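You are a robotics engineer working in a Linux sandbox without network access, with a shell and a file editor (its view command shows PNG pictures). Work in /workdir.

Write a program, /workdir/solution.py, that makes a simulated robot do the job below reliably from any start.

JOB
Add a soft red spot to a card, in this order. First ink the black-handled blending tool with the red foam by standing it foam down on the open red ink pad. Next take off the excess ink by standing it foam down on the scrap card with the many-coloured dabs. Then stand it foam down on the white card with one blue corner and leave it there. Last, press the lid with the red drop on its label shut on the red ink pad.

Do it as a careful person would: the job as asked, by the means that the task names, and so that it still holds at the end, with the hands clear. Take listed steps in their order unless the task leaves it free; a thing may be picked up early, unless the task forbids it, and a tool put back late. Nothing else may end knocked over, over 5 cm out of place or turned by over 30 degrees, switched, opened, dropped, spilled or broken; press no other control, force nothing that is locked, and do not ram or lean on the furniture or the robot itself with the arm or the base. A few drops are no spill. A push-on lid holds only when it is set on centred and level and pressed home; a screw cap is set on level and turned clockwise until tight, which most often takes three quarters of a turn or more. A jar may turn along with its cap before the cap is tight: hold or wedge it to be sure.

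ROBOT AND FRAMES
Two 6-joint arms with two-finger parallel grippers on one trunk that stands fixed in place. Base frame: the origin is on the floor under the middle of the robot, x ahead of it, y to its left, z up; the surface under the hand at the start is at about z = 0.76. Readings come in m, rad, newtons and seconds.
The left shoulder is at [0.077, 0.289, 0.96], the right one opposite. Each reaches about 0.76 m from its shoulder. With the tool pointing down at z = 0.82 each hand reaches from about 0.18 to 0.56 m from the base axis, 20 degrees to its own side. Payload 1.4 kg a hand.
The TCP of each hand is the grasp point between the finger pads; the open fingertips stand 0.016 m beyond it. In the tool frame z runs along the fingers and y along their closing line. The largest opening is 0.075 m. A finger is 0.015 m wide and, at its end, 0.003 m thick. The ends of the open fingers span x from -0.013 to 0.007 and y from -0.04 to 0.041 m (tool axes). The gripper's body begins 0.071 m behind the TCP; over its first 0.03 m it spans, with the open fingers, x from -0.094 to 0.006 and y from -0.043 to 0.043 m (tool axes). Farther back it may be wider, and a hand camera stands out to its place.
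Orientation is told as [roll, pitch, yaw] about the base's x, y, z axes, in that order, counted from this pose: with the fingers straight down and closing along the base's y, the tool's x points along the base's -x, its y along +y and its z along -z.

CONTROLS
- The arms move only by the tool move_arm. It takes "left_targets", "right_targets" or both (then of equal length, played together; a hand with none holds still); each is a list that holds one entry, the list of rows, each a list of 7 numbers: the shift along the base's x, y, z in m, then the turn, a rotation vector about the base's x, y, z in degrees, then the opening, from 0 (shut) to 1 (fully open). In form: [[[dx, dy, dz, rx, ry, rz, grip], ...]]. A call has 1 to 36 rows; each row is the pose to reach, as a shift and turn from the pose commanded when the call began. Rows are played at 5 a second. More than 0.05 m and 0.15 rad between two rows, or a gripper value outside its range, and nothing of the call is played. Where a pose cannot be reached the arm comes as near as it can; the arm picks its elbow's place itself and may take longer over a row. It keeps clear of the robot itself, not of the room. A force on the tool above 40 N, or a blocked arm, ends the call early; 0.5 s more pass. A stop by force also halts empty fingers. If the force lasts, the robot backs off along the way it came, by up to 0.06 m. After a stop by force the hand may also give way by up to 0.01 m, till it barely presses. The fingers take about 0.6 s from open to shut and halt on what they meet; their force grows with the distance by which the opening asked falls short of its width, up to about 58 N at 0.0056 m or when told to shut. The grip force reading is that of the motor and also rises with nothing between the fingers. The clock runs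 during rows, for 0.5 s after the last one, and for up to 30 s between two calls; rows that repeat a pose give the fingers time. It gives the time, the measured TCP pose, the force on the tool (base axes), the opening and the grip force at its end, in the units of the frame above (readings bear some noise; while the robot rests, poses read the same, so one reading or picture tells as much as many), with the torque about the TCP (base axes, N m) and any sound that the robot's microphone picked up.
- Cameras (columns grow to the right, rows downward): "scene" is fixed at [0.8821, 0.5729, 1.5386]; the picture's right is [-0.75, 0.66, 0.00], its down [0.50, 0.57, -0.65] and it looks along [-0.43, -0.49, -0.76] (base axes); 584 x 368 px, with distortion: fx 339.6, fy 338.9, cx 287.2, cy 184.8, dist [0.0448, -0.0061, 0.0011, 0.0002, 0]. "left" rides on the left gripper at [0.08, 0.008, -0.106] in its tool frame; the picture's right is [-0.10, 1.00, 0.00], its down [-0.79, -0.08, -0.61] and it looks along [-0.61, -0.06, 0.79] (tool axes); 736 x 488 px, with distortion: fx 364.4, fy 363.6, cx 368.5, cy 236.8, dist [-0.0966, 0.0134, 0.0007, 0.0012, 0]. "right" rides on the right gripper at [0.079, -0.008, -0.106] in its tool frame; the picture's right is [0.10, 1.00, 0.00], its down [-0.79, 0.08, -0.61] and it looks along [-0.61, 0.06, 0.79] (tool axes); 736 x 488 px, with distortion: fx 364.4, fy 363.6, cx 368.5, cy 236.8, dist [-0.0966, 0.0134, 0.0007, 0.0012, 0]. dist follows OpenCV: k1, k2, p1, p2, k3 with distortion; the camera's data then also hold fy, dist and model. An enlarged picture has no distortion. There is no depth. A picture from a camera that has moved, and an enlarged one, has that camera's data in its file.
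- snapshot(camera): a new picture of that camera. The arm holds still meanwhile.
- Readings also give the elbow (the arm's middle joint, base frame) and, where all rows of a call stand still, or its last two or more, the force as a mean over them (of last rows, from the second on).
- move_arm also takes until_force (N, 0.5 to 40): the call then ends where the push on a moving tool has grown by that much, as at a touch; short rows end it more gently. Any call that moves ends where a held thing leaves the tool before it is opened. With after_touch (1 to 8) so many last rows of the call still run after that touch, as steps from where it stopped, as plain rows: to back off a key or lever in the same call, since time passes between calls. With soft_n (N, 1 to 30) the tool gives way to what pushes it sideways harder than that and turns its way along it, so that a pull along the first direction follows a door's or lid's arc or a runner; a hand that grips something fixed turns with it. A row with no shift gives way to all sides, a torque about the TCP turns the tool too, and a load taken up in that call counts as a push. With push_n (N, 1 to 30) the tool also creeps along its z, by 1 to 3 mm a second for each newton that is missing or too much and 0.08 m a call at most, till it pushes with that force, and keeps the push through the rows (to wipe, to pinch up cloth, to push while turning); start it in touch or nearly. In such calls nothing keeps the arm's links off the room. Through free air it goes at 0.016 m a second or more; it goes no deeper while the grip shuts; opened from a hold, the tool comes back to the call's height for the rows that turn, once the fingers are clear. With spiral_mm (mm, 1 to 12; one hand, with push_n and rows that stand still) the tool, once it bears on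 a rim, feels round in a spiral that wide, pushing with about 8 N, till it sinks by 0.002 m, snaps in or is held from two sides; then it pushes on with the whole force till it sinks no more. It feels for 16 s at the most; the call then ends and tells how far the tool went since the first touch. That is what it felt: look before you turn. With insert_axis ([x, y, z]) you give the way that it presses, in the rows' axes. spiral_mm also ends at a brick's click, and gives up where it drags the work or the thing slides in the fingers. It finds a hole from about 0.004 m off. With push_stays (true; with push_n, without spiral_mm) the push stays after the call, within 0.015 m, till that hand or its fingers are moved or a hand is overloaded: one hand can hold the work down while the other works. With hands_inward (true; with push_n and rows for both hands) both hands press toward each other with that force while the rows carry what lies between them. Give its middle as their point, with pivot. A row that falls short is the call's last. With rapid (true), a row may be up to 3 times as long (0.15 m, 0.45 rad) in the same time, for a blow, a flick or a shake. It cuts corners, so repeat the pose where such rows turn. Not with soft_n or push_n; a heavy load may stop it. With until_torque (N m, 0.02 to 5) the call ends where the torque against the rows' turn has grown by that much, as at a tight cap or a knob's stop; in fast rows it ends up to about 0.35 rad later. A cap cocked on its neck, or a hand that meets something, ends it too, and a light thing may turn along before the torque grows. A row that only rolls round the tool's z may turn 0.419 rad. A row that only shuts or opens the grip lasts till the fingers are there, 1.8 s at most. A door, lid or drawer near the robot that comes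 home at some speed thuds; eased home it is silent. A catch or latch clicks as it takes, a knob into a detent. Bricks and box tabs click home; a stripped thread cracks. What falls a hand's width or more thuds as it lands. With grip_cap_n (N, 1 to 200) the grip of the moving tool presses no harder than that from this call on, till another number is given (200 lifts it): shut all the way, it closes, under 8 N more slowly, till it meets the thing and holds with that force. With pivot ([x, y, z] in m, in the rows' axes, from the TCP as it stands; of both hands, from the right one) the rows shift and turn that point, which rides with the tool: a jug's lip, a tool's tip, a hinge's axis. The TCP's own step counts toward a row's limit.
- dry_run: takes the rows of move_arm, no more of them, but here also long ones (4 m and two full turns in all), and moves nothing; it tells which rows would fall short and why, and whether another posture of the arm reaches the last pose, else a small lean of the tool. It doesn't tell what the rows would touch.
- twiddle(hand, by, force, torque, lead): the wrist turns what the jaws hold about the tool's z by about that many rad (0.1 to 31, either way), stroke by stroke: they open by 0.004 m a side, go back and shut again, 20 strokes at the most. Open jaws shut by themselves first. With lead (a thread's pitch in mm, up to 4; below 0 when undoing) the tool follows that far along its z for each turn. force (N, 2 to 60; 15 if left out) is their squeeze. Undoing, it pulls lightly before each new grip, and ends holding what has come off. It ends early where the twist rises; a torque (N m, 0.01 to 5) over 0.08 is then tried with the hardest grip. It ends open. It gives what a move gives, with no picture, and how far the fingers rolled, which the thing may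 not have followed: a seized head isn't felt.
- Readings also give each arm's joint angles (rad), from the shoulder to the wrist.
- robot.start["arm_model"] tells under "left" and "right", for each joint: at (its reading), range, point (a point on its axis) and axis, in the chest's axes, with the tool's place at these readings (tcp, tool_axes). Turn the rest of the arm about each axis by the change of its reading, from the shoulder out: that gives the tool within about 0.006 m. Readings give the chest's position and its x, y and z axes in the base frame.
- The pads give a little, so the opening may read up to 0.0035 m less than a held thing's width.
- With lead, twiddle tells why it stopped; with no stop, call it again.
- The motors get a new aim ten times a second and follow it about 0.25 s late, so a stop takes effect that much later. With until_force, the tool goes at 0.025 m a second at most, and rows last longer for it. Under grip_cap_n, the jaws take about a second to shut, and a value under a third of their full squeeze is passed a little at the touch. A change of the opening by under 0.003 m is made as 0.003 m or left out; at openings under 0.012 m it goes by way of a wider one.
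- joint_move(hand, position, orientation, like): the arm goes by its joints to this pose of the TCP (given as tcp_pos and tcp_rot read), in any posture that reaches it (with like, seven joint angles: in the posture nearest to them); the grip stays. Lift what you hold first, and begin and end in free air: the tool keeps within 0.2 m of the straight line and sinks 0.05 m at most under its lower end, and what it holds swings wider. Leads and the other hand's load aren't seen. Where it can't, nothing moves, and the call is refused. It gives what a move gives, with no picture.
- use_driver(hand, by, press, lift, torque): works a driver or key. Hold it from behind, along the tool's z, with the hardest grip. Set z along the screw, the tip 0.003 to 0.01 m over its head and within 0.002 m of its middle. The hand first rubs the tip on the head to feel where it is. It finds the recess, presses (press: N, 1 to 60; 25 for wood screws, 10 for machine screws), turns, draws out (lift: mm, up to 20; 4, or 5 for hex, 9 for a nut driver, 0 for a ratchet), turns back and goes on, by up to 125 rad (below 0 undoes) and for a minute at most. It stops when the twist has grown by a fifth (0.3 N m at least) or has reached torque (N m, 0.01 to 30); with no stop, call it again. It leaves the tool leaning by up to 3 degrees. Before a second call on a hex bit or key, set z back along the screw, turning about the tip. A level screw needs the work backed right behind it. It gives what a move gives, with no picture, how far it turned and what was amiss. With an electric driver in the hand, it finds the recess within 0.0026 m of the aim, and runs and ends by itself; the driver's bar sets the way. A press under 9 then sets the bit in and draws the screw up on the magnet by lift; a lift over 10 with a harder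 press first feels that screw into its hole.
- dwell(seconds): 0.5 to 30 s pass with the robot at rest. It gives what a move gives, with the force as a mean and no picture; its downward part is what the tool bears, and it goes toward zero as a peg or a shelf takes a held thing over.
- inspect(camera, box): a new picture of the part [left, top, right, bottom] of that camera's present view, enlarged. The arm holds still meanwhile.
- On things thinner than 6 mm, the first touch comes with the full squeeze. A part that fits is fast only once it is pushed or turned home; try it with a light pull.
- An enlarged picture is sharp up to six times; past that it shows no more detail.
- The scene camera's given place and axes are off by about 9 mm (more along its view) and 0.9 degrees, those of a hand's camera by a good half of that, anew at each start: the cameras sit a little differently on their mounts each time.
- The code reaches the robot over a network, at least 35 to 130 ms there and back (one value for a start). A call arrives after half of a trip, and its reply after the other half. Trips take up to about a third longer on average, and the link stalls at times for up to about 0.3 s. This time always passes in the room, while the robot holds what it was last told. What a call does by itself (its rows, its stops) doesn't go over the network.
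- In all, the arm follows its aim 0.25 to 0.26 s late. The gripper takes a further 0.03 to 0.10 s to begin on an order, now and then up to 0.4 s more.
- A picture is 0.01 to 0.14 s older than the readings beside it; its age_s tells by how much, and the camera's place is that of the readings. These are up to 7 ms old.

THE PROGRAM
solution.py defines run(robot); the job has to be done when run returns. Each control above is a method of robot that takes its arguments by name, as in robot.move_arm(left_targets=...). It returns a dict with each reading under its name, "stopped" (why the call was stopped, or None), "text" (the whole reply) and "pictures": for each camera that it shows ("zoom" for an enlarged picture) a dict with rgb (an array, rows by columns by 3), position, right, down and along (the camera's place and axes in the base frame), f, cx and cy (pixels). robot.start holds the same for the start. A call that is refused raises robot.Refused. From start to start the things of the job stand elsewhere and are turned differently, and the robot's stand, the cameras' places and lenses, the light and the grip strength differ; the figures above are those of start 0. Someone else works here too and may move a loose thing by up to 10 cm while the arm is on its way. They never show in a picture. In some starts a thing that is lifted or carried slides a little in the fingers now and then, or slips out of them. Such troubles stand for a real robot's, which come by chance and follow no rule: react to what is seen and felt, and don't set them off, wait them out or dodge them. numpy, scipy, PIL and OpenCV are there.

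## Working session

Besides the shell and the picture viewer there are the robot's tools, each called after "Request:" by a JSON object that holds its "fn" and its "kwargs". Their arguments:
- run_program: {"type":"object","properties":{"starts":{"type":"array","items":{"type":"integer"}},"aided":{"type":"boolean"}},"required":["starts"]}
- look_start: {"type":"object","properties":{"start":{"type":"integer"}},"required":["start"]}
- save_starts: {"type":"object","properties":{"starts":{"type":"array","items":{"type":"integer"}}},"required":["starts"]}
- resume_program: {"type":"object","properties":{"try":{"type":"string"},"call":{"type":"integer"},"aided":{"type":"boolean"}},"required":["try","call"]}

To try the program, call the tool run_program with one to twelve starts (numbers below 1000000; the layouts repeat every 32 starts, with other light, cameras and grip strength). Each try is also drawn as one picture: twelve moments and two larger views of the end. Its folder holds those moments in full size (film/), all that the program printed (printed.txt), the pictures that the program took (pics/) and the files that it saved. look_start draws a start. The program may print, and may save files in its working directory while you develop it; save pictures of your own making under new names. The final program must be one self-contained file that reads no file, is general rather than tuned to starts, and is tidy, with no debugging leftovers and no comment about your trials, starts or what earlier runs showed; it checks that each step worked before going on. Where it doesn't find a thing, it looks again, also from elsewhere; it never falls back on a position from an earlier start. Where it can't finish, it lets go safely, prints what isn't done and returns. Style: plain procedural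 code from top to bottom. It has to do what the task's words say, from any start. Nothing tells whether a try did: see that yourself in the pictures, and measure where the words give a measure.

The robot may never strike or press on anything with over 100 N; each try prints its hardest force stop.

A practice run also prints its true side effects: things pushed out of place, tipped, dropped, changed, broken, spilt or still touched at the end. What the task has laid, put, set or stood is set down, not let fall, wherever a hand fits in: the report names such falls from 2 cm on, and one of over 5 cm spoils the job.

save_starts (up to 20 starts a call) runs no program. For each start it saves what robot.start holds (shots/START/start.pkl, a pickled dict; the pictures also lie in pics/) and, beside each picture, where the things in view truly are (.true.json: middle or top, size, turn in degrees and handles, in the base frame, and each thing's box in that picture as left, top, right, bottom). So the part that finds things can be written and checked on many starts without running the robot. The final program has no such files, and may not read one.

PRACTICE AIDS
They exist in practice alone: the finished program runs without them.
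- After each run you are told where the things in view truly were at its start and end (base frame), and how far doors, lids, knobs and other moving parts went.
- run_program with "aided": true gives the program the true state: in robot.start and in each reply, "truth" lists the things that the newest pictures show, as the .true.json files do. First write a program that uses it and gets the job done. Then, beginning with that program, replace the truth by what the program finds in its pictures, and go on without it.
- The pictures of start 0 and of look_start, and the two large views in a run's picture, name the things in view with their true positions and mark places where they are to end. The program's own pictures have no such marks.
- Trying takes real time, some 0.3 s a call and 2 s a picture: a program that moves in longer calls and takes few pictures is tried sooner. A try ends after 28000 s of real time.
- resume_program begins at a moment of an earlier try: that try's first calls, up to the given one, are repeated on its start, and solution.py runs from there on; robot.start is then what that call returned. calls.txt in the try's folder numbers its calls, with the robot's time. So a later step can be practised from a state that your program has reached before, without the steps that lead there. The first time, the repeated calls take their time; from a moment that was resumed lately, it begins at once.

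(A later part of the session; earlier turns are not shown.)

View /tmp/sc0.png

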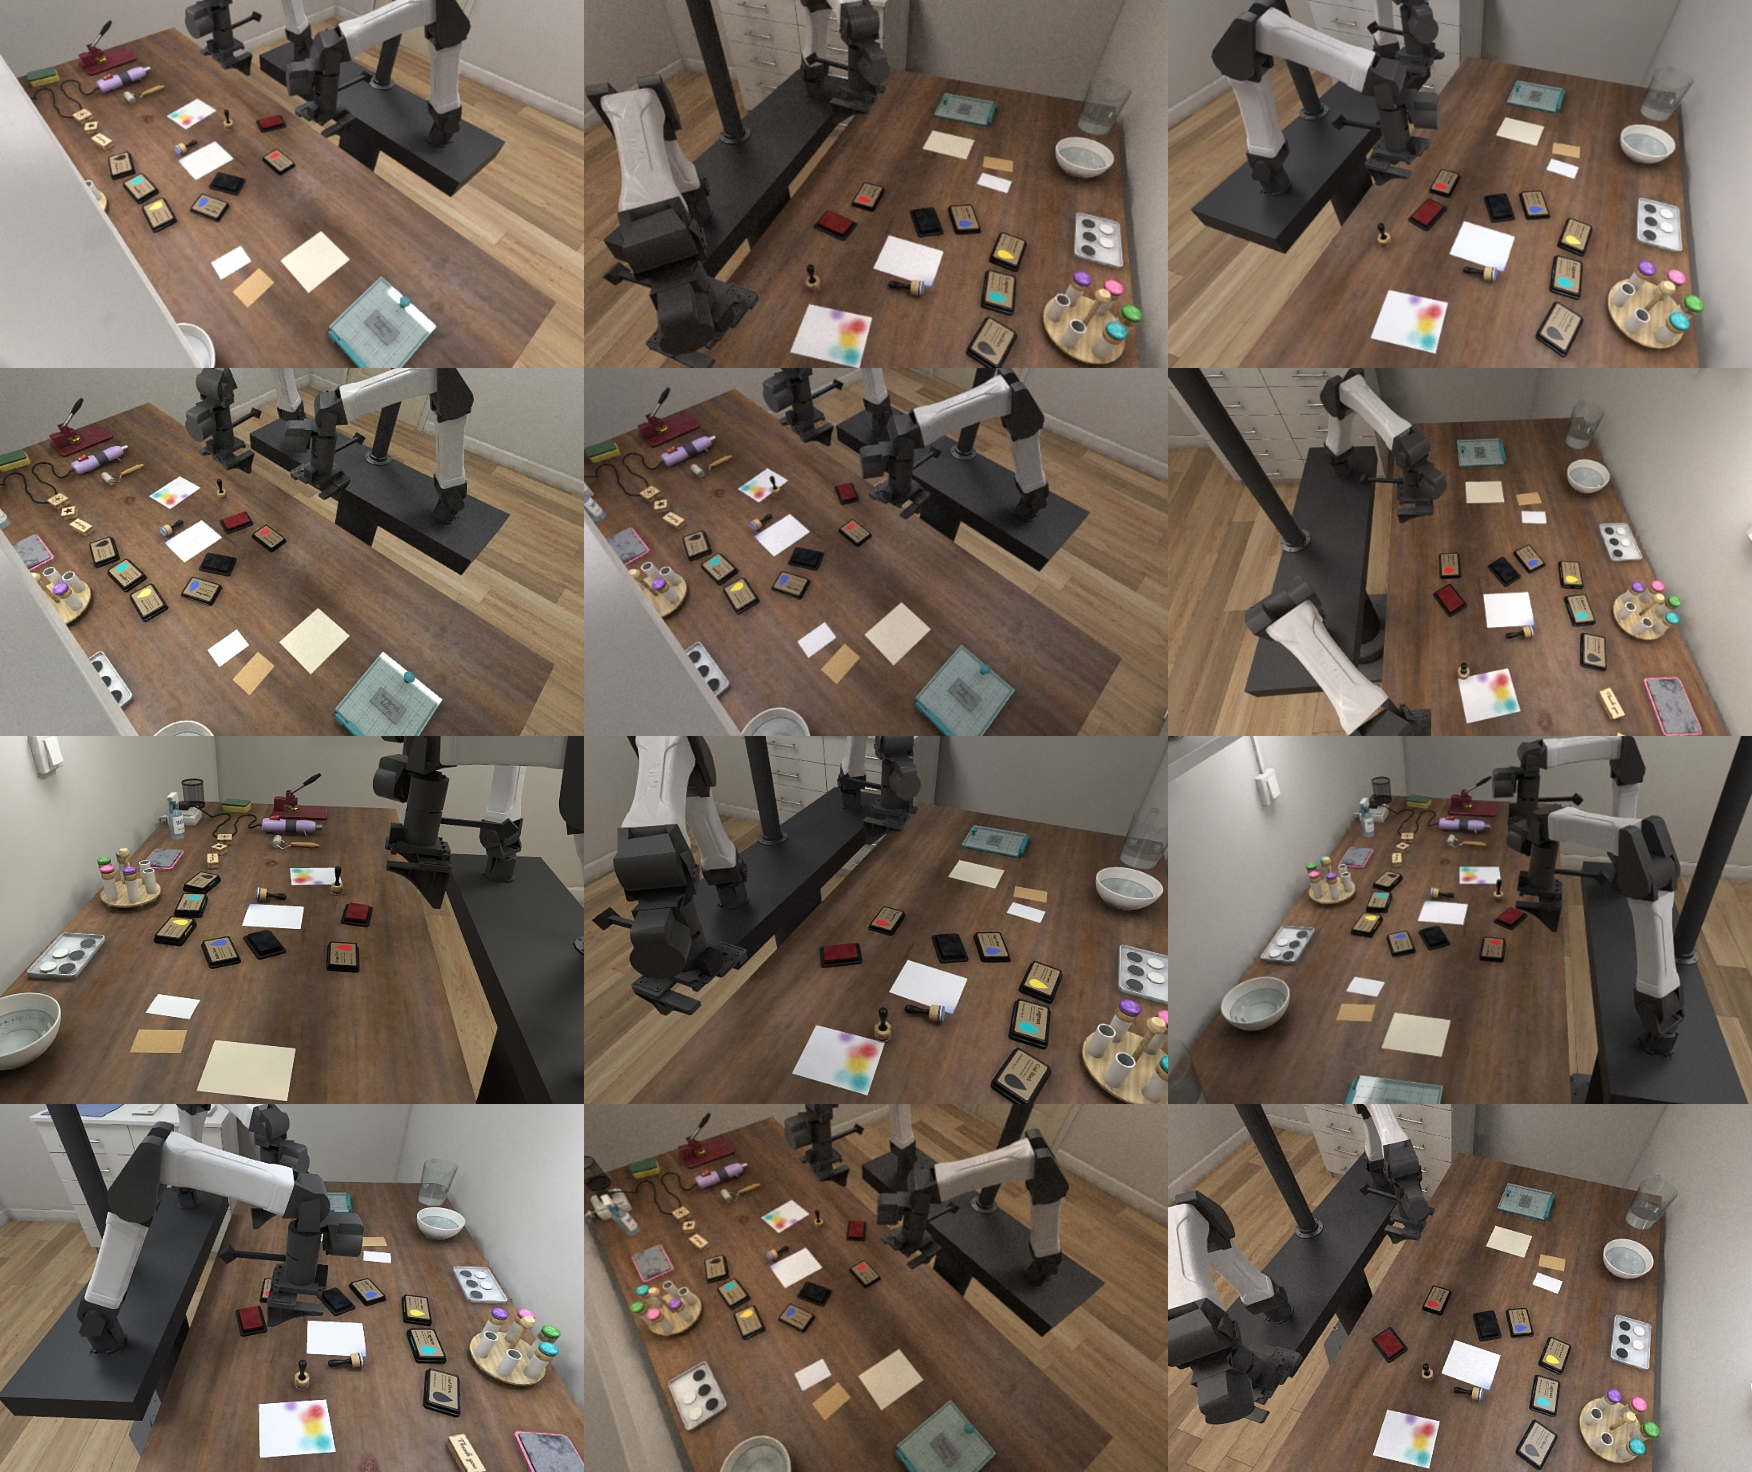

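```bash
cd /workdir; python3 - <<'E'
from PIL import Image
W=Image.new('RGB',(736*2,488*3))
for i,(s,c) in enumerate([(0,'right'),(2,'right'),(4,'right'),(8,'right'),(12,'right'),(12,'left')]):
    W.paste(Image.open(f'/workdir/shots/{s}/pics/000_{c}.png'),((i%2)*736,(i//2)*488))
W.save(f'/tmp/h.png')
E
```

```text
(no output)
```

View /tmp/h.png

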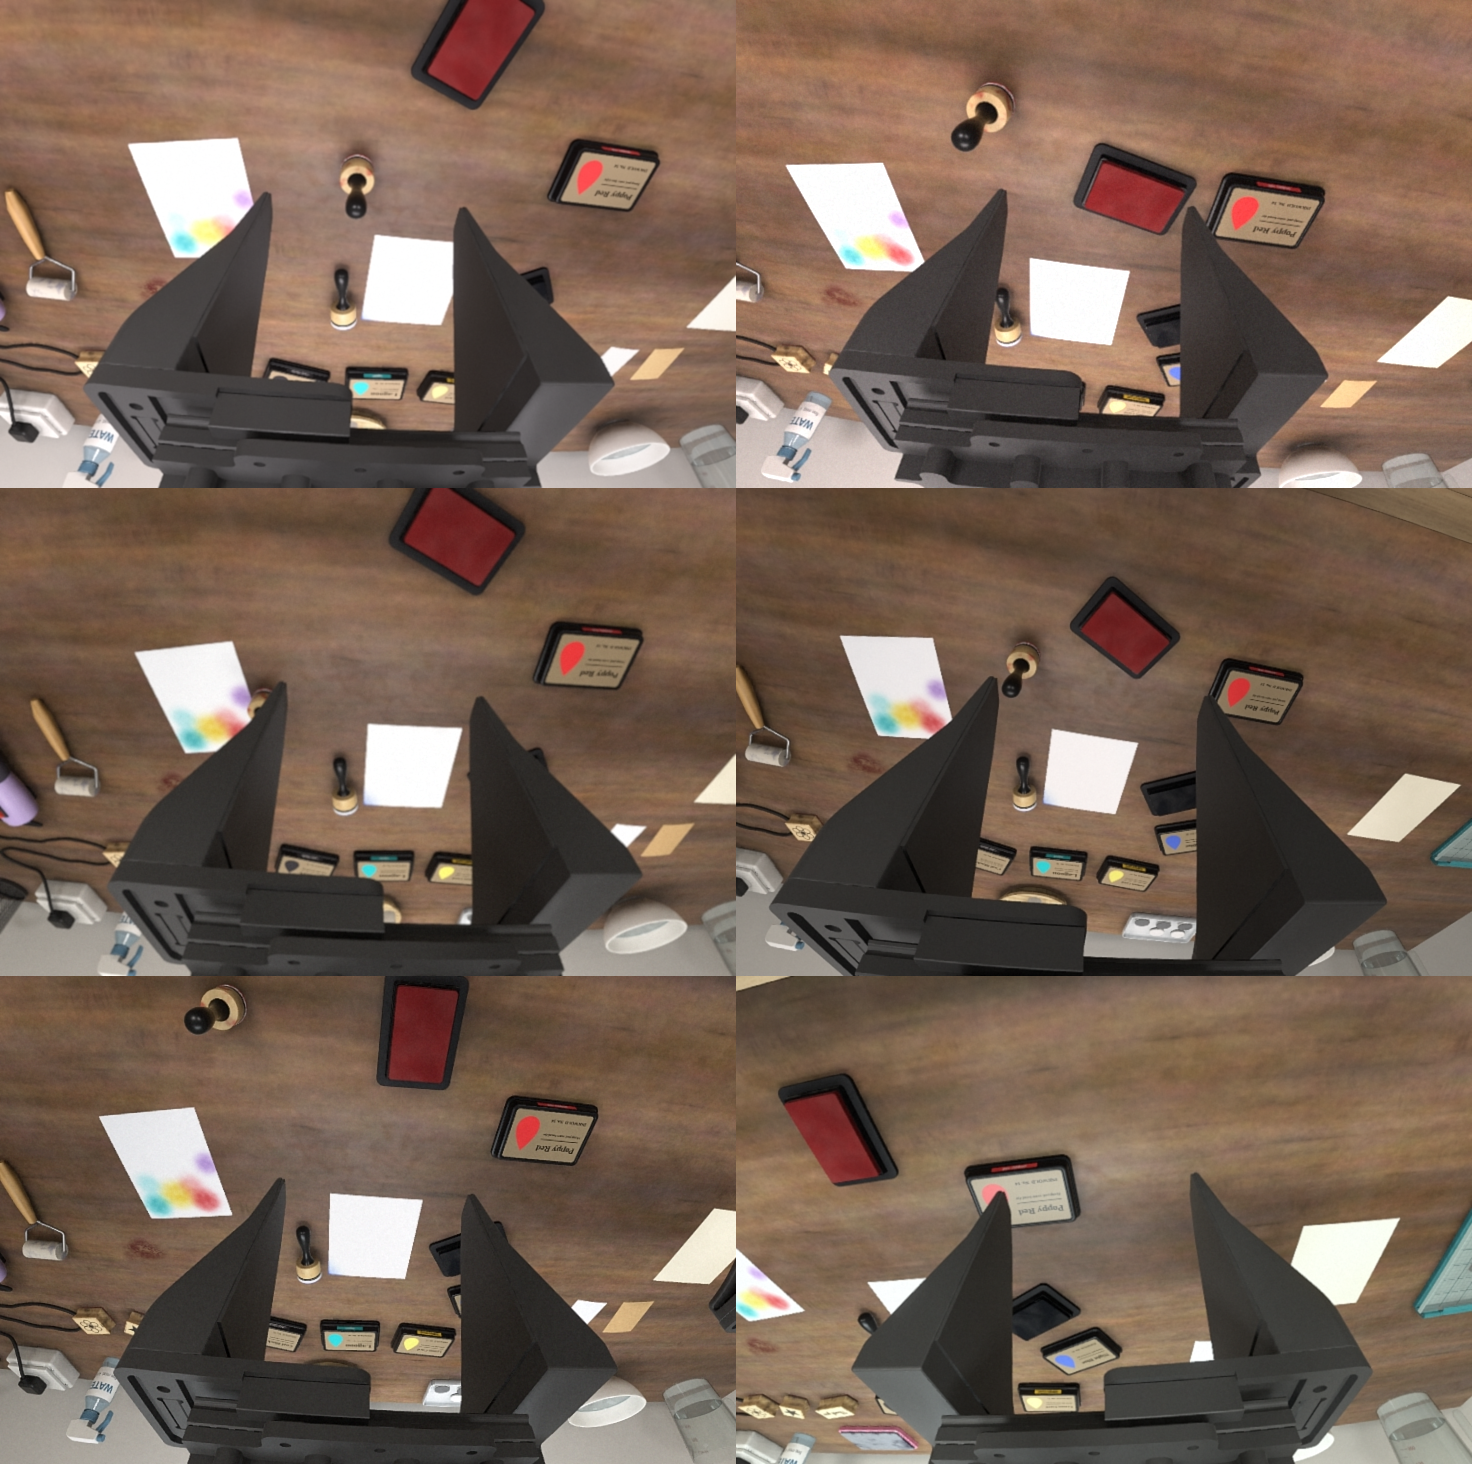

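```bash
cd /workdir; cat > camchk.py <<'E'
import json,glob,pickle,numpy as np
from scipy.spatial.transform import Rotation as Rt
np.set_printoptions(precision=4,suppress=True,linewidth=200)
R0=np.diag([-1.,1,-1])
for s in range(0,40,2):
    d=pickle.load(open(f'shots/{s}/start.pkl','rb'))
    for h in ['right']:
        p=d['pictures'][h]
        R=Rt.from_euler('xyz',d[h+'_tcp_rot']).as_matrix()@R0
        t=np.array(d[h+'_tcp_pos'])
        print(s,h,R.T@(p['position']-t),R.T@p['right'],R.T@p['along'],p['f'],p['fy'],p['cx'],p['cy'],p['dist'],p['rgb'].shape, d['pictures']['scene']['f'])
E
python3 camchk.py; python3 -c "
import cv2,scipy,numpy;print(cv2.__version__,scipy.__version__,numpy.__version__)"; ls /workdir /workdir/pics; pip list 2>/dev/null
```

```text
0 right [ 0.0792 -0.0067 -0.1058] [ 0.0984  0.9951 -0.001 ] [-0.6094  0.061   0.7906] 364.4 363.6 368.5 236.8 [-0.0966  0.0134  0.0007  0.0012  0.    ] (488, 736, 3) 339.6
2 right [ 0.0792 -0.0075 -0.1057] [ 0.0986  0.9951 -0.0003] [-0.6088  0.0607  0.791 ] 364.4 363.6 368.5 236.8 [-0.0966  0.0134  0.0007  0.0012  0.    ] (488, 736, 3) 350.7
4 right [ 0.0801 -0.007  -0.1061] [0.0971 0.9953 0.0008] [-0.6091  0.0588  0.7909] 364.4 363.6 368.5 236.8 [-0.0966  0.0134  0.0007  0.0012  0.    ] (488, 736, 3) 334.7
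6 right [ 0.0806 -0.0071 -0.106 ] [0.0986 0.9952 0.0013] [-0.6091  0.0592  0.7909] 364.4 363.6 368.5 236.8 [-0.0966  0.0134  0.0007  0.0012  0.    ] (488, 736, 3) 497.3
8 right [ 0.0791 -0.0068 -0.1061] [ 0.097   0.9952 -0.    ] [-0.6099  0.0594  0.7903] 364.4 363.6 368.5 236.8 [-0.0966  0.0134  0.0007  0.0012  0.    ] (488, 736, 3) 497.3
10 right [ 0.0801 -0.0071 -0.1047] [ 0.0979  0.9952 -0.0004] [-0.6089  0.0602  0.7909] 364.4 363.6 368.5 236.8 [-0.0966  0.0134  0.0007  0.0012  0.    ] (488, 736, 3) 328.5
12 right [ 0.0804 -0.0076 -0.1062] [0.0976 0.9952 0.0009] [-0.6091  0.0591  0.7909] 364.4 363.6 368.5 236.8 [-0.0966  0.0134  0.0007  0.0012  0.    ] (488, 736, 3) 317.0
14 right [ 0.0802 -0.0083 -0.106 ] [0.0979 0.9952 0.0007] [-0.6076  0.0592  0.792 ] 364.4 363.6 368.5 236.8 [-0.0966  0.0134  0.0007  0.0012  0.    ] (488, 736, 3) 377.6
16 right [ 0.0802 -0.0083 -0.1061] [0.0964 0.9953 0.0016] [-0.6078  0.0576  0.7919] 364.4 363.6 368.5 236.8 [-0.0966  0.0134  0.0007  0.0012  0.    ] (488, 736, 3) 375.8
18 right [ 0.0799 -0.0071 -0.106 ] [ 0.0947  0.9955 -0.0006] [-0.6078  0.0583  0.7919] 364.4 363.6 368.5 236.8 [-0.0966  0.0134  0.0007  0.0012  0.    ] (488, 736, 3) 380.9
20 right [ 0.0788 -0.0085 -0.1056] [0.0984 0.9952 0.0009] [-0.6087  0.0594  0.7912] 364.4 363.6 368.5 236.8 [-0.0966  0.0134  0.0007  0.0012  0.    ] (488, 736, 3) 447.8
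22 right [ 0.0799 -0.0087 -0.1058] [0.0974 0.9953 0.0009] [-0.6099  0.0589  0.7903] 364.4 363.6 368.5 236.8 [-0.0966  0.0134  0.0007  0.0012  0.    ] (488, 736, 3) 398.1
24 right [ 0.0808 -0.008  -0.1055] [0.0973 0.9952 0.0002] [-0.6096  0.0594  0.7903] 364.4 363.6 368.5 236.8 [-0.0966  0.0134  0.0007  0.0012  0.    ] (488, 736, 3) 339.8
26 right [ 0.0789 -0.0072 -0.1059] [0.0986 0.9951 0.0025] [-0.6086  0.0583  0.7913] 364.4 363.6 368.5 236.8 [-0.0966  0.0134  0.0007  0.0012  0.    ] (488, 736, 3) 370.3
28 right [ 0.08   -0.0072 -0.1059] [ 0.0979  0.9952 -0.0003] [-0.6105  0.0602  0.7898] 364.4 363.6 368.5 236.8 [-0.0966  0.0134  0.0007  0.0012  0.    ] (488, 736, 3) 475.1
30 right [ 0.0786 -0.0082 -0.1059] [0.0982 0.9951 0.0005] [-0.6091  0.0597  0.7909] 364.4 363.6 368.5 236.8 [-0.0966  0.0134  0.0007  0.0012  0.    ] (488, 736, 3) 416.0
32 right [ 0.0793 -0.0072 -0.1046] [0.0973 0.9952 0.0012] [-0.6085  0.0586  0.7913] 364.4 363.6 368.5 236.8 [-0.0966  0.0134  0.0007  0.0012  0.    ] (488, 736, 3) 497.3
34 right [ 0.0801 -0.007  -0.106 ] [0.0983 0.9952 0.0018] [-0.6101  0.0588  0.7902] 364.4 363.6 368.5 236.8 [-0.0966  0.0134  0.0007  0.0012  0.    ] (488, 736, 3) 497.3
36 right [ 0.0797 -0.007  -0.106 ] [ 0.0968  0.9953 -0.0008] [-0.6076  0.0597  0.7919] 364.4 363.6 368.5 236.8 [-0.0966  0.0134  0.0007  0.0012  0.    ] (488, 736, 3) 411.4
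38 right [ 0.0784 -0.0076 -0.1061] [0.0956 0.9954 0.0025] [-0.6072  0.0564  0.7926] 364.4 363.6 368.5 236.8 [-0.0966  0.0134  0.0007  0.0012  0.    ] (488, 736, 3) 277.9
4.12.0 1.16.1 2.3.5
/workdir:
camchk.py
pics
shots
start0
summ.py

/workdir/pics:
```

```bash
cd /workdir; mkdir -p dev; cat > dev/lib0.py <<'E'
import numpy as np, pickle, cv2
from scipy.spatial.transform import Rotation as Rt
np.set_printoptions(precision=4,suppress=True,linewidth=200)
R0=np.diag([-1.,1,-1])
LOG=[]
class A:
    def __init__(s,robot,hand='right'):
        s.r=robot; s.h=hand; s.last=robot.start; s.grip=1.0
        s.p,s.R=s.pose()
    def pose(s,d=None):
        d=d or s.last
        return np.array(d[s.h+'_tcp_pos']),Rt.from_euler('xyz',d[s.h+'_tcp_rot']).as_matrix()@R0
    def go(s,p=None,rpy=None,grip=None,step=0.03,hold=1,R=None,tag='',**kw):
        p=s.p if p is None else np.array(p,float)
        if R is None: R=s.R if rpy is None else Rt.from_euler('xyz',rpy,degrees=True).as_matrix()@R0
        if grip is not None: s.grip=grip
        dp=p-s.p; rv=Rt.from_matrix(R@s.R.T).as_rotvec()
        n=int(max(1,np.ceil(np.linalg.norm(dp)/step),np.ceil(np.linalg.norm(rv)/0.12)))
        rows=[[*map(float,dp*k/n),*map(float,np.degrees(rv)*k/n),float(s.grip)] for k in list(range(1,n+1))+[n]*hold]
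        d=s.r.move_arm(**{s.h+'_targets':[rows]},**kw)
        s.p,s.R=p,R; s.last=d
        m,Rm=s.pose()
        print(tag,'t',d['time_s'],'cmd',p,'err',(m-p)*1000,'rerr',np.degrees(Rt.from_matrix(Rm@R.T).as_rotvec()).round(2),'F',d[s.h+'_ft_force'],'gap',d[s.h+'_finger_gap'],d[s.h+'_grip_force'],d['stopped'],list(d.get('pictures',{})))
        LOG.append((tag,d,p,R))
        return d
    def snap(s,tag='',cam=None):
        d=s.r.snapshot(camera=cam or s.h); LOG.append((tag,d,s.p,s.R)); return d
    def zoom(s,box,tag='',cam=None):
        d=s.r.inspect(camera=cam or s.h,box=[int(b) for b in box]); LOG.append((tag,d,s.p,s.R)); return d
def truth(d,name):
    for t in d['truth'] if isinstance(d['truth'],list) else d['truth']['things']:
        if t['name']==name: return t
def save():
    pickle.dump(LOG,open('log.pkl','wb'))
E
cat dev/lib0.py > solution.py; cat >> solution.py <<'E'
def run(robot):
    a=A(robot)
    print(type(robot.start['truth']), str(robot.start['truth'])[:300])
    print([m for m in dir(robot) if not m.startswith('_')])
    d=a.go([0.42,-0.254,0.90],[0,0,0],tag='tool')
    print(d['text']); print(d.keys())
    z=a.zoom([268,100,468,300],'z')
    print(z['text']); print({k:{x:(y if x!='rgb' else y.shape) for x,y in v.items()} for k,v in z['pictures'].items()})
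    a.go([0.318,-0.173,0.83],[0,0,-20],tag='pad')
    a.snap()
    a.go([0.40,-0.1,0.90],[0,0,40],tag='mid')
    a.go([0.42,-0.01,0.82],[0,0,90],tag='lid')
    a.snap()
    save()
E
```

```text
(no output)
```

Request:
{"fn": "run_program", "kwargs": {"starts": [0], "aided": true}}

```text
start 0: the program ran to its end; ended at 8 s after 7 calls; force stops 0; side effects: none; picture: runs/003_start0/film.png
truly, at the start (base frame, m): blending tool for red ink middle [0.443, -0.254, 0.802], turned -87.0 degrees; red ink pad middle [0.318, -0.173, 0.768], turned -20.0 degrees; scrap card with trial dabs middle [0.5, -0.41, 0.761], its own corners [[0.423, -0.366, 0.76], [0.438, -0.473, 0.76], [0.577, -0.454, 0.76], [0.562, -0.347, 0.76]], 100% lying open; white card with a blue corner middle [0.589, -0.174, 0.761], its own corners [[0.519, -0.119, 0.76], [0.519, -0.227, 0.76], [0.659, -0.228, 0.76], [0.659, -0.12, 0.76]], 100% lying open; red foam pad middle [0.443, -0.254, 0.763], turned -87.0 degrees; red ink pad lid middle [0.42, -0.01, 0.767], turned -90.0 degrees; blending tool for blue ink middle [0.603, -0.256, 0.773], turned -84.0 degrees; blue foam pad middle [0.641, -0.251, 0.779], turned -84.0 degrees; blue ink pad middle [0.595, -0.042, 0.768], turned -59.0 degrees; cream card middle [0.57, 0.315, 0.761], its own corners [[0.502, 0.371, 0.76], [0.498, 0.263, 0.76], [0.638, 0.258, 0.76], [0.642, 0.366, 0.76]], 100% lying open; blue ink pad lid middle [0.684, 0.001, 0.767], turned -64.0 degrees
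truly, at the end (base frame, m): blending tool for red ink middle [0.443, -0.254, 0.802], turned -87.0 degrees; red ink pad middle [0.318, -0.173, 0.768], turned -20.0 degrees; scrap card with trial dabs middle [0.5, -0.41, 0.761], its own corners [[0.423, -0.366, 0.76], [0.438, -0.473, 0.76], [0.577, -0.454, 0.76], [0.562, -0.347, 0.76]], 100% lying open; white card with a blue corner middle [0.589, -0.174, 0.761], its own corners [[0.519, -0.119, 0.76], [0.519, -0.227, 0.76], [0.659, -0.228, 0.76], [0.659, -0.12, 0.76]], 100% lying open; red ink pad lid middle [0.42, -0.01, 0.767], turned -90.0 degrees; blue ink pad middle [0.595, -0.042, 0.768], turned -59.0 degrees; red foam pad middle [0.443, -0.254, 0.763], turned -87.0 degrees; blending tool for blue ink middle [0.603, -0.256, 0.773], turned -84.0 degrees; blue ink pad lid middle [0.684, 0.001, 0.767], turned -64.0 degrees; blue foam pad middle [0.641, -0.251, 0.779], turned -84.0 degrees; cream card middle [0.57, 0.315, 0.761], its own corners [[0.502, 0.371, 0.76], [0.498, 0.263, 0.76], [0.638, 0.258, 0.76], [0.642, 0.366, 0.76]], 100% lying open; yellow ink pad lid middle [0.804, -0.068, 0.772], turned -97.0 degrees; yellow ink pad middle [0.804, -0.068, 0.768], turned -97.0 degrees; white gift tag blank middle [0.735, 0.18, 0.761], its own corners [[0.696, 0.211, 0.76], [0.69, 0.157, 0.76], [0.774, 0.149, 0.76], [0.78, 0.202, 0.76]], 100% lying open; teal ink pad lid middle [0.8, -0.19, 0.772], turned -87.0 degrees; teal ink pad middle [0.8, -0.19, 0.768], turned -87.0 degrees
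<class 'list'> [{'name': 'blending tool for red ink', 'centre': [0.443, -0.254, 0.802], 'size': [0.031, 0.031, 0.072], 'yaw': -87.0, 'tilt': 0, 'foot_top_z': [0.766, 0.838]}, {'name': 'red ink pad', 'centre': [0.318, -0.173, 0.768], 'size': [0.096, 0.069, 0.016], 'yaw': -20.0, 'tilt': 0, 'foot_top_z': [0.76, 0.775
['Refused', 'start']
tool t 1.4 cmd [ 0.42  -0.254  0.9  ] err [-2.7  2.2  2. ] rerr [-0.29 -0.17 -0.23] F [-5.9, 0.3, -0.2] gap 0.075 0.0 None []
time_s: 1.4
left_tcp_pos: [0.3156, 0.108, 0.935]
left_tcp_rot: [-0.01, -0.002, -0.002]
left_ft_force: [-0.7, 0.4, -0.8]
left_ft_torque: [0.01, 0.0, 0.03]
left_finger_gap: 0.075
left_grip_force: 0.1
left_joint angles: [0.567, 0.325, 0.0, 1.625, 1.185, 1.564, 0.565]
left_elbow: [0.148, 0.2439, 1.21]
right_tcp_pos: [0.4173, -0.2518, 0.902]
right_tcp_rot: [-0.005, -0.003, -0.004]
right_ft_force: [-5.9, 0.3, -0.2]
right_ft_torque: [-0.02, 0.0, -0.03]
right_finger_gap: 0.075
right_grip_force: 0.0
right_joint angles: [0.122, 0.538, 0.0, 1.45, 1.152, 1.576, 0.126]
right_elbow: [0.2141, -0.2811, 1.1869]
right joints allow a turn about the tool's z of: [1.92, -2.269]
chest position: [-0.0001, -0.0, 0.9601]
chest axes: [[1.0, 0.0, 0.0], [0.0, 1.0, 0.0], [0.0, 0.0, 1.0]]
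dict_keys(['stopped', 'text', 'time_s', 'left_tcp_pos', 'left_tcp_rot', 'left_ft_force', 'left_ft_torque', 'left_finger_gap', 'left_grip_force', 'left_joint angles', 'left_elbow', 'right_tcp_pos', 'right_tcp_rot', 'right_ft_force', 'right_ft_torque', 'right_finger_gap', 'right_grip_force', 'right_joint angles', 'right_elbow', "right joints allow a turn about the tool's z of", 'chest position', 'chest axes', 'truth', 'pictures'])
2.38 times; it has an f, cx and cy of its own
{'zoom': {'position': array([ 0.3379, -0.2576,  1.0079]), 'right': array([-0.0946,  0.9955, -0.005 ]), 'down': array([0.785 , 0.0777, 0.6146]), 'along': array([ 0.6122,  0.0542, -0.7888]), 'f': 867.4, 'cx': 369.5, 'cy': 334.0, 'age_s': 0.08, 'rgb': (486, 736, 3)}}
pad t 3.2 cmd [ 0.318 -0.173  0.83 ] err [ 1.1 -0.9  1.2] rerr [-0.06  0.33  0.29] F [4.1, 1.6, -0.8] gap 0.075 0.0 None []
mid t 5.9 cmd [ 0.4 -0.1  0.9] err [0.6 0.2 1.8] rerr [ 0.34 -0.23 -0.29] F [-4.9, -3.2, -1.2] gap 0.075 0.0 None []
lid t 7.4 cmd [ 0.42 -0.01  0.82] err [-11.5 -46.4  42.8] rerr [ -0.2    0.16 -26.12] F [-5.9, -4.0, -0.2] gap 0.075 0.0 None []
```

```bash
cd /workdir; ls -R runs/003_start0 | head -40; cat runs/003_start0/calls.txt | cut -c1-200
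```

```text
runs/003_start0:
calls.txt
film
film.png
log.pkl
pics
printed.txt
solution.py

runs/003_start0/film:
00_0s.png
01_0s.png
02_0s.png
03_6s.png
04_6s.png
05_6s.png
06_6s.png
07_6s.png
08_6s.png
09_8s.png
10_8s.png
11_8s.png

runs/003_start0/pics:
000_left.json
000_left.png
000_right.json
000_right.png
000_scene.json
000_scene.png
002_zoom.json
002_zoom.png
004_right.json
004_right.png
008_right.json
008_right.png
1 1.4 s move_arm
2 1.4 s inspect
3 3.2 s move_arm
4 3.3 s snapshot
5 5.9 s move_arm
6 7.4 s move_arm
7 7.5 s snapshot
```

View /workdir/runs/003_start0/film.png

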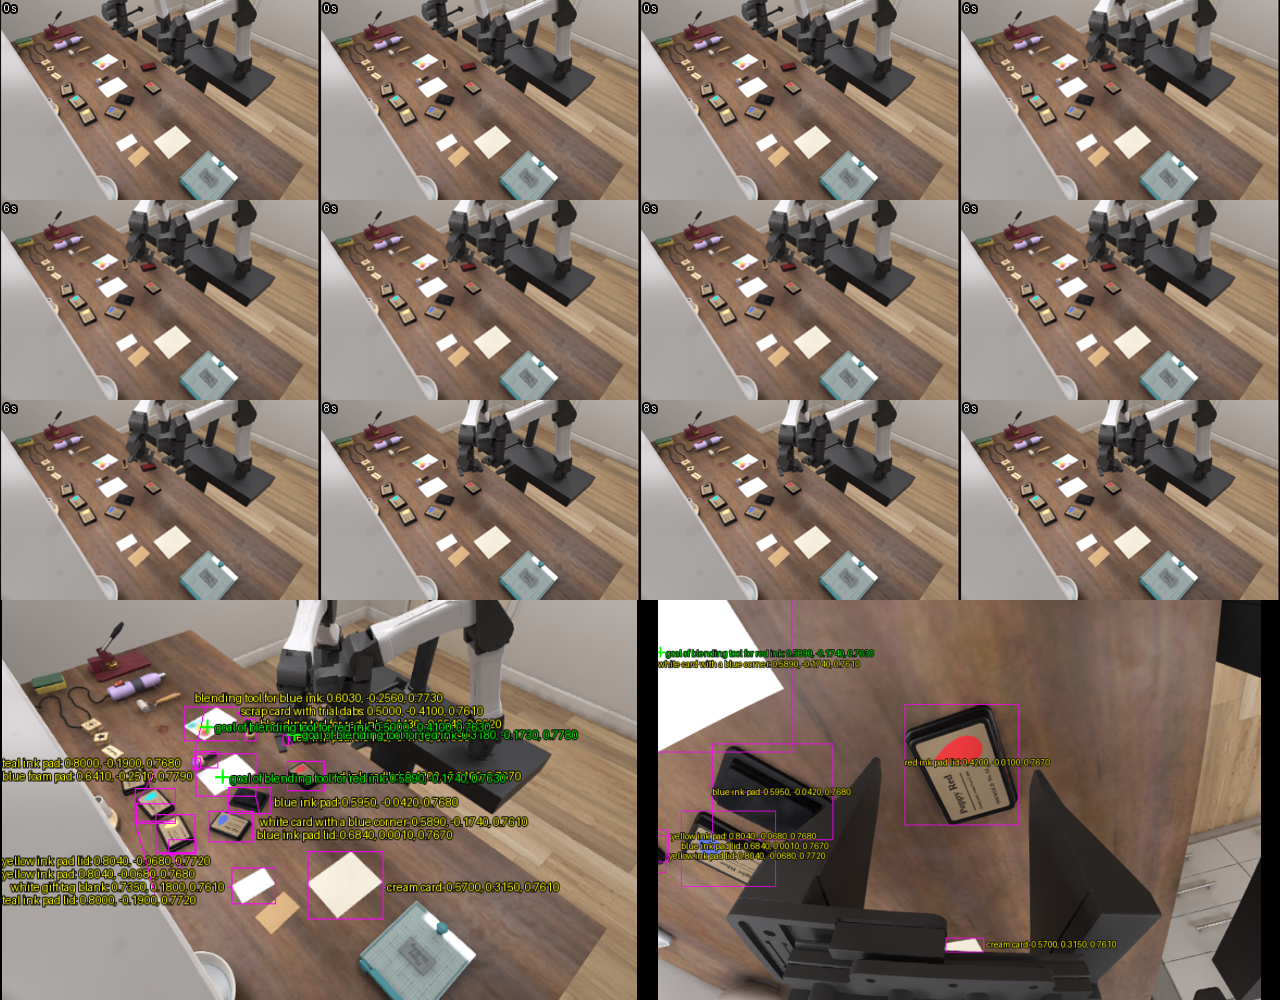

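```bash
cd /workdir; cat dev/lib0.py > solution.py; cat >> solution.py <<'E'
def proj(p,X):
    v=np.array(X)-p['position']; x=v@p['right']/(v@p['along']); y=v@p['down']/(v@p['along'])
    r2=x*x+y*y; k=1+p['dist'][0]*r2+p['dist'][1]*r2*r2
    return np.array([p['cx']+p['f']*x*k,p['cy']+p['f']*y*k])
def look(a,X,w,tag):
    d=a.snap(tag); c=proj(d['pictures']['right'],X)
    c=np.clip(c,[w,w*0.66],[736-w,488-w*0.66])
    a.zoom([c[0]-w,c[1]-w*0.66,c[0]+w,c[1]+w*0.66],tag+'z')
def run(robot):
    l=A(robot,'left'); l.go([0.28,0.42,0.97])
    a=A(robot)
    T=[0.443,-0.254,0.80];P=[0.318,-0.173,0.768];L=[0.42,-0.01,0.767]
    a.go([0.33,-0.254,0.90],[0,0,0],tag='tool')
    a.go([0.36,-0.254,0.83],[0,-30,0],tag='tool')
    look(a,T,100,'toolside')
    a.go([0.36,-0.254,0.90],[0,0,0],tag='tool')
    a.go([0.443,-0.254,0.88],[0,0,0],tag='tool')
    look(a,T,100,'tooltop')
    a.go([0.318,-0.173,0.88],[0,0,-20],tag='pad')
    a.go([0.318,-0.173,0.81],[0,0,-20],tag='pad')
    look(a,P,190,'pad')
    a.go([0.40,-0.1,0.90],[0,0,40],tag='mid')
    a.go([0.42,-0.01,0.82],[0,0,90],tag='lid')
    look(a,L,190,'lid')
    a.go([0.42,-0.08,0.81],[30,0,0],R=Rt.from_euler('xyz',[0,-30,90],degrees=True).as_matrix()@R0,tag='lid')
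    look(a,L,150,'lidside')
    a.go([0.37,-0.05,0.86],[0,0,0],tag='lid')
    a.go([0.36,-0.01,0.81],[0,-30,0],tag='lid')
    look(a,L,150,'lidside2')
    a.go([0.33,-0.08,0.86],[0,0,0],tag='lid')
    a.go([0.30,-0.24,0.86],[0,0,70],tag='lid')
    a.go([0.295,-0.235,0.81],[0,-30,70],tag='lid')
    look(a,P,150,'padside')
    save()
E
```

```text
(no output)
```

Request:
{"fn": "run_program", "kwargs": {"starts": [0], "aided": true}}

```text
start 0: the program ran to its end; ended at 32 s after 29 calls; force stops 0; side effects: none; picture: runs/004_start0/film.png
truly, at the start (base frame, m): blending tool for red ink middle [0.443, -0.254, 0.802], turned -87.0 degrees; red ink pad middle [0.318, -0.173, 0.768], turned -20.0 degrees; scrap card with trial dabs middle [0.5, -0.41, 0.761], its own corners [[0.423, -0.366, 0.76], [0.438, -0.473, 0.76], [0.577, -0.454, 0.76], [0.562, -0.347, 0.76]], 100% lying open; white card with a blue corner middle [0.589, -0.174, 0.761], its own corners [[0.519, -0.119, 0.76], [0.519, -0.227, 0.76], [0.659, -0.228, 0.76], [0.659, -0.12, 0.76]], 100% lying open; red foam pad middle [0.443, -0.254, 0.763], turned -87.0 degrees; red ink pad lid middle [0.42, -0.01, 0.767], turned -90.0 degrees; blending tool for blue ink middle [0.603, -0.256, 0.773], turned -84.0 degrees; blue foam pad middle [0.641, -0.251, 0.779], turned -84.0 degrees; blue ink pad middle [0.595, -0.042, 0.768], turned -59.0 degrees; cream card middle [0.57, 0.315, 0.761], its own corners [[0.502, 0.371, 0.76], [0.498, 0.263, 0.76], [0.638, 0.258, 0.76], [0.642, 0.366, 0.76]], 100% lying open; blue ink pad lid middle [0.684, 0.001, 0.767], turned -64.0 degrees
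truly, at the end (base frame, m): blending tool for red ink middle [0.443, -0.254, 0.802], turned -87.0 degrees; red ink pad middle [0.318, -0.173, 0.768], turned -20.0 degrees; scrap card with trial dabs middle [0.5, -0.41, 0.761], its own corners [[0.423, -0.366, 0.76], [0.438, -0.473, 0.76], [0.577, -0.454, 0.76], [0.562, -0.347, 0.76]], 100% lying open; white card with a blue corner middle [0.589, -0.174, 0.761], its own corners [[0.519, -0.119, 0.76], [0.519, -0.227, 0.76], [0.659, -0.228, 0.76], [0.659, -0.12, 0.76]], 100% lying open; red foam pad middle [0.443, -0.254, 0.763], turned -87.0 degrees; red ink pad lid middle [0.42, -0.01, 0.767], turned -90.0 degrees; blending tool for blue ink middle [0.603, -0.256, 0.773], turned -84.0 degrees; blue foam pad middle [0.641, -0.251, 0.779], turned -84.0 degrees; blue ink pad middle [0.595, -0.042, 0.768], turned -59.0 degrees; cream card middle [0.57, 0.315, 0.761], its own corners [[0.502, 0.371, 0.76], [0.498, 0.263, 0.76], [0.638, 0.258, 0.76], [0.642, 0.366, 0.76]], 100% lying open; stamping platform lid middle [0.578, 0.53, 0.773], turned to -0.5 degrees (shut 0.0, open 171.0); stamping platform middle [0.581, 0.53, 0.769], turned -90.0 degrees
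truly, parts that move: stamping platform lid turns from 0 (shut) to 171 (open) degrees: -0.5 at the start, -0.5 to -0.5 on the way, -0.5 at the end
 t 3.0 cmd [0.28 0.42 0.97] err [-1.6  0.6  0.5] rerr [0.63 0.   0.23] F [-3.3, -2.1, -2.7] gap 0.075 0.0 None []
tool t 4.3 cmd [ 0.33  -0.254  0.9  ] err [ 0.4 -1.7 -1.7] rerr [-0.4   0.46  0.23] F [7.5, 0.2, 1.0] gap 0.075 0.1 None []
tool t 6.1 cmd [ 0.36  -0.254  0.83 ] err [ 0.9  0.3 -1.7] rerr [0.1  0.49 0.06] F [3.2, 1.2, -1.1] gap 0.075 0.0 None []
tool t 8.0 cmd [ 0.36  -0.254  0.9  ] err [-0.6  1.3  0.1] rerr [-0.4 -0.4 -0. ] F [-2.0, 0.2, -0.8] gap 0.075 0.2 None []
tool t 9.3 cmd [ 0.443 -0.254  0.88 ] err [0.8 2.3 2.7] rerr [-0.4  -0.69 -0.23] F [-5.7, 0.7, 0.1] gap 0.075 0.0 None []
pad t 11.2 cmd [ 0.318 -0.173  0.88 ] err [ 0.3  0.8 -0.9] rerr [0.03 0.42 0.41] F [3.0, 0.8, 0.2] gap 0.075 0.0 None []
pad t 12.6 cmd [ 0.318 -0.173  0.81 ] err [2.7 2.  4.4] rerr [ 0.36 -0.68  0.29] F [0.2, -0.4, 1.4] gap 0.075 0.0 None []
mid t 15.3 cmd [ 0.4 -0.1  0.9] err [ 0.2 -0.6  2.3] rerr [ 0.48 -0.13 -0.46] F [-3.5, -1.1, -0.2] gap 0.075 0.1 None []
lid t 17.9 cmd [ 0.42 -0.01  0.82] err [ 0.4 -1.7  1.7] rerr [ 0.29 -0.23 -0.28] F [-5.4, -6.1, 0.7] gap 0.075 0.1 None []
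lid t 19.8 cmd [ 0.42 -0.08  0.81] err [-1.3 -0.2 -4.8] rerr [-0.89  0.65 -0.42] F [4.1, 1.2, -0.6] gap 0.075 0.1 None []
lid t 23.5 cmd [ 0.37 -0.05  0.86] err [-0.3 -0.8  2.5] rerr [ 0.52 -0.29  0.06] F [-3.3, -3.5, 0.2] gap 0.075 0.1 None []
lid t 25.2 cmd [ 0.36 -0.01  0.81] err [-1.  -1.5 -3.2] rerr [-0.45  0.78  0.15] F [2.6, 3.6, -0.4] gap 0.075 0.0 None []
lid t 27.1 cmd [ 0.33 -0.08  0.86] err [ 0.3 -1.3  0.9] rerr [-0.12 -0.52 -0.29] F [-2.9, -1.3, -0.5] gap 0.075 0.1 None []
lid t 30.1 cmd [ 0.3  -0.24  0.86] err [-0.5 -1.  -1.8] rerr [-0.52  0.25 -0.27] F [2.4, 1.3, 0.3] gap 0.075 0.0 None []
lid t 31.9 cmd [ 0.295 -0.235  0.81 ] err [ 1.1 -0.1  1.2] rerr [-0.32  0.22 -0.33] F [1.6, 0.3, 0.2] gap 0.075 0.1 None []
```

```bash
cd /workdir; cat > dev/mont.py <<'E'
import sys,glob
from PIL import Image,ImageDraw
def mont(fs,out,cols=2,w=736,h=488):
    rows=(len(fs)+cols-1)//cols
    W=Image.new('RGB',(w*cols,h*rows))
    for i,f in enumerate(fs):
        im=Image.open(f).convert('RGB'); im.thumbnail((w,h))
        ImageDraw.Draw(im).text((3,3),'/'.join(f.split('/')[-3::2]),fill=(255,255,0))
        W.paste(im,((i%cols)*w,(i//cols)*h))
    W.save(out)
if __name__=='__main__':
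    cols=int(sys.argv[1]); w=int(sys.argv[2])
    mont(sys.argv[3:],'/tmp/m.png',cols,w,int(w*488/736))
E
python3 dev/mont.py 2 736 $(ls runs/004_start0/pics/*zoom.png | head -7)
```

```text
(no output)
```

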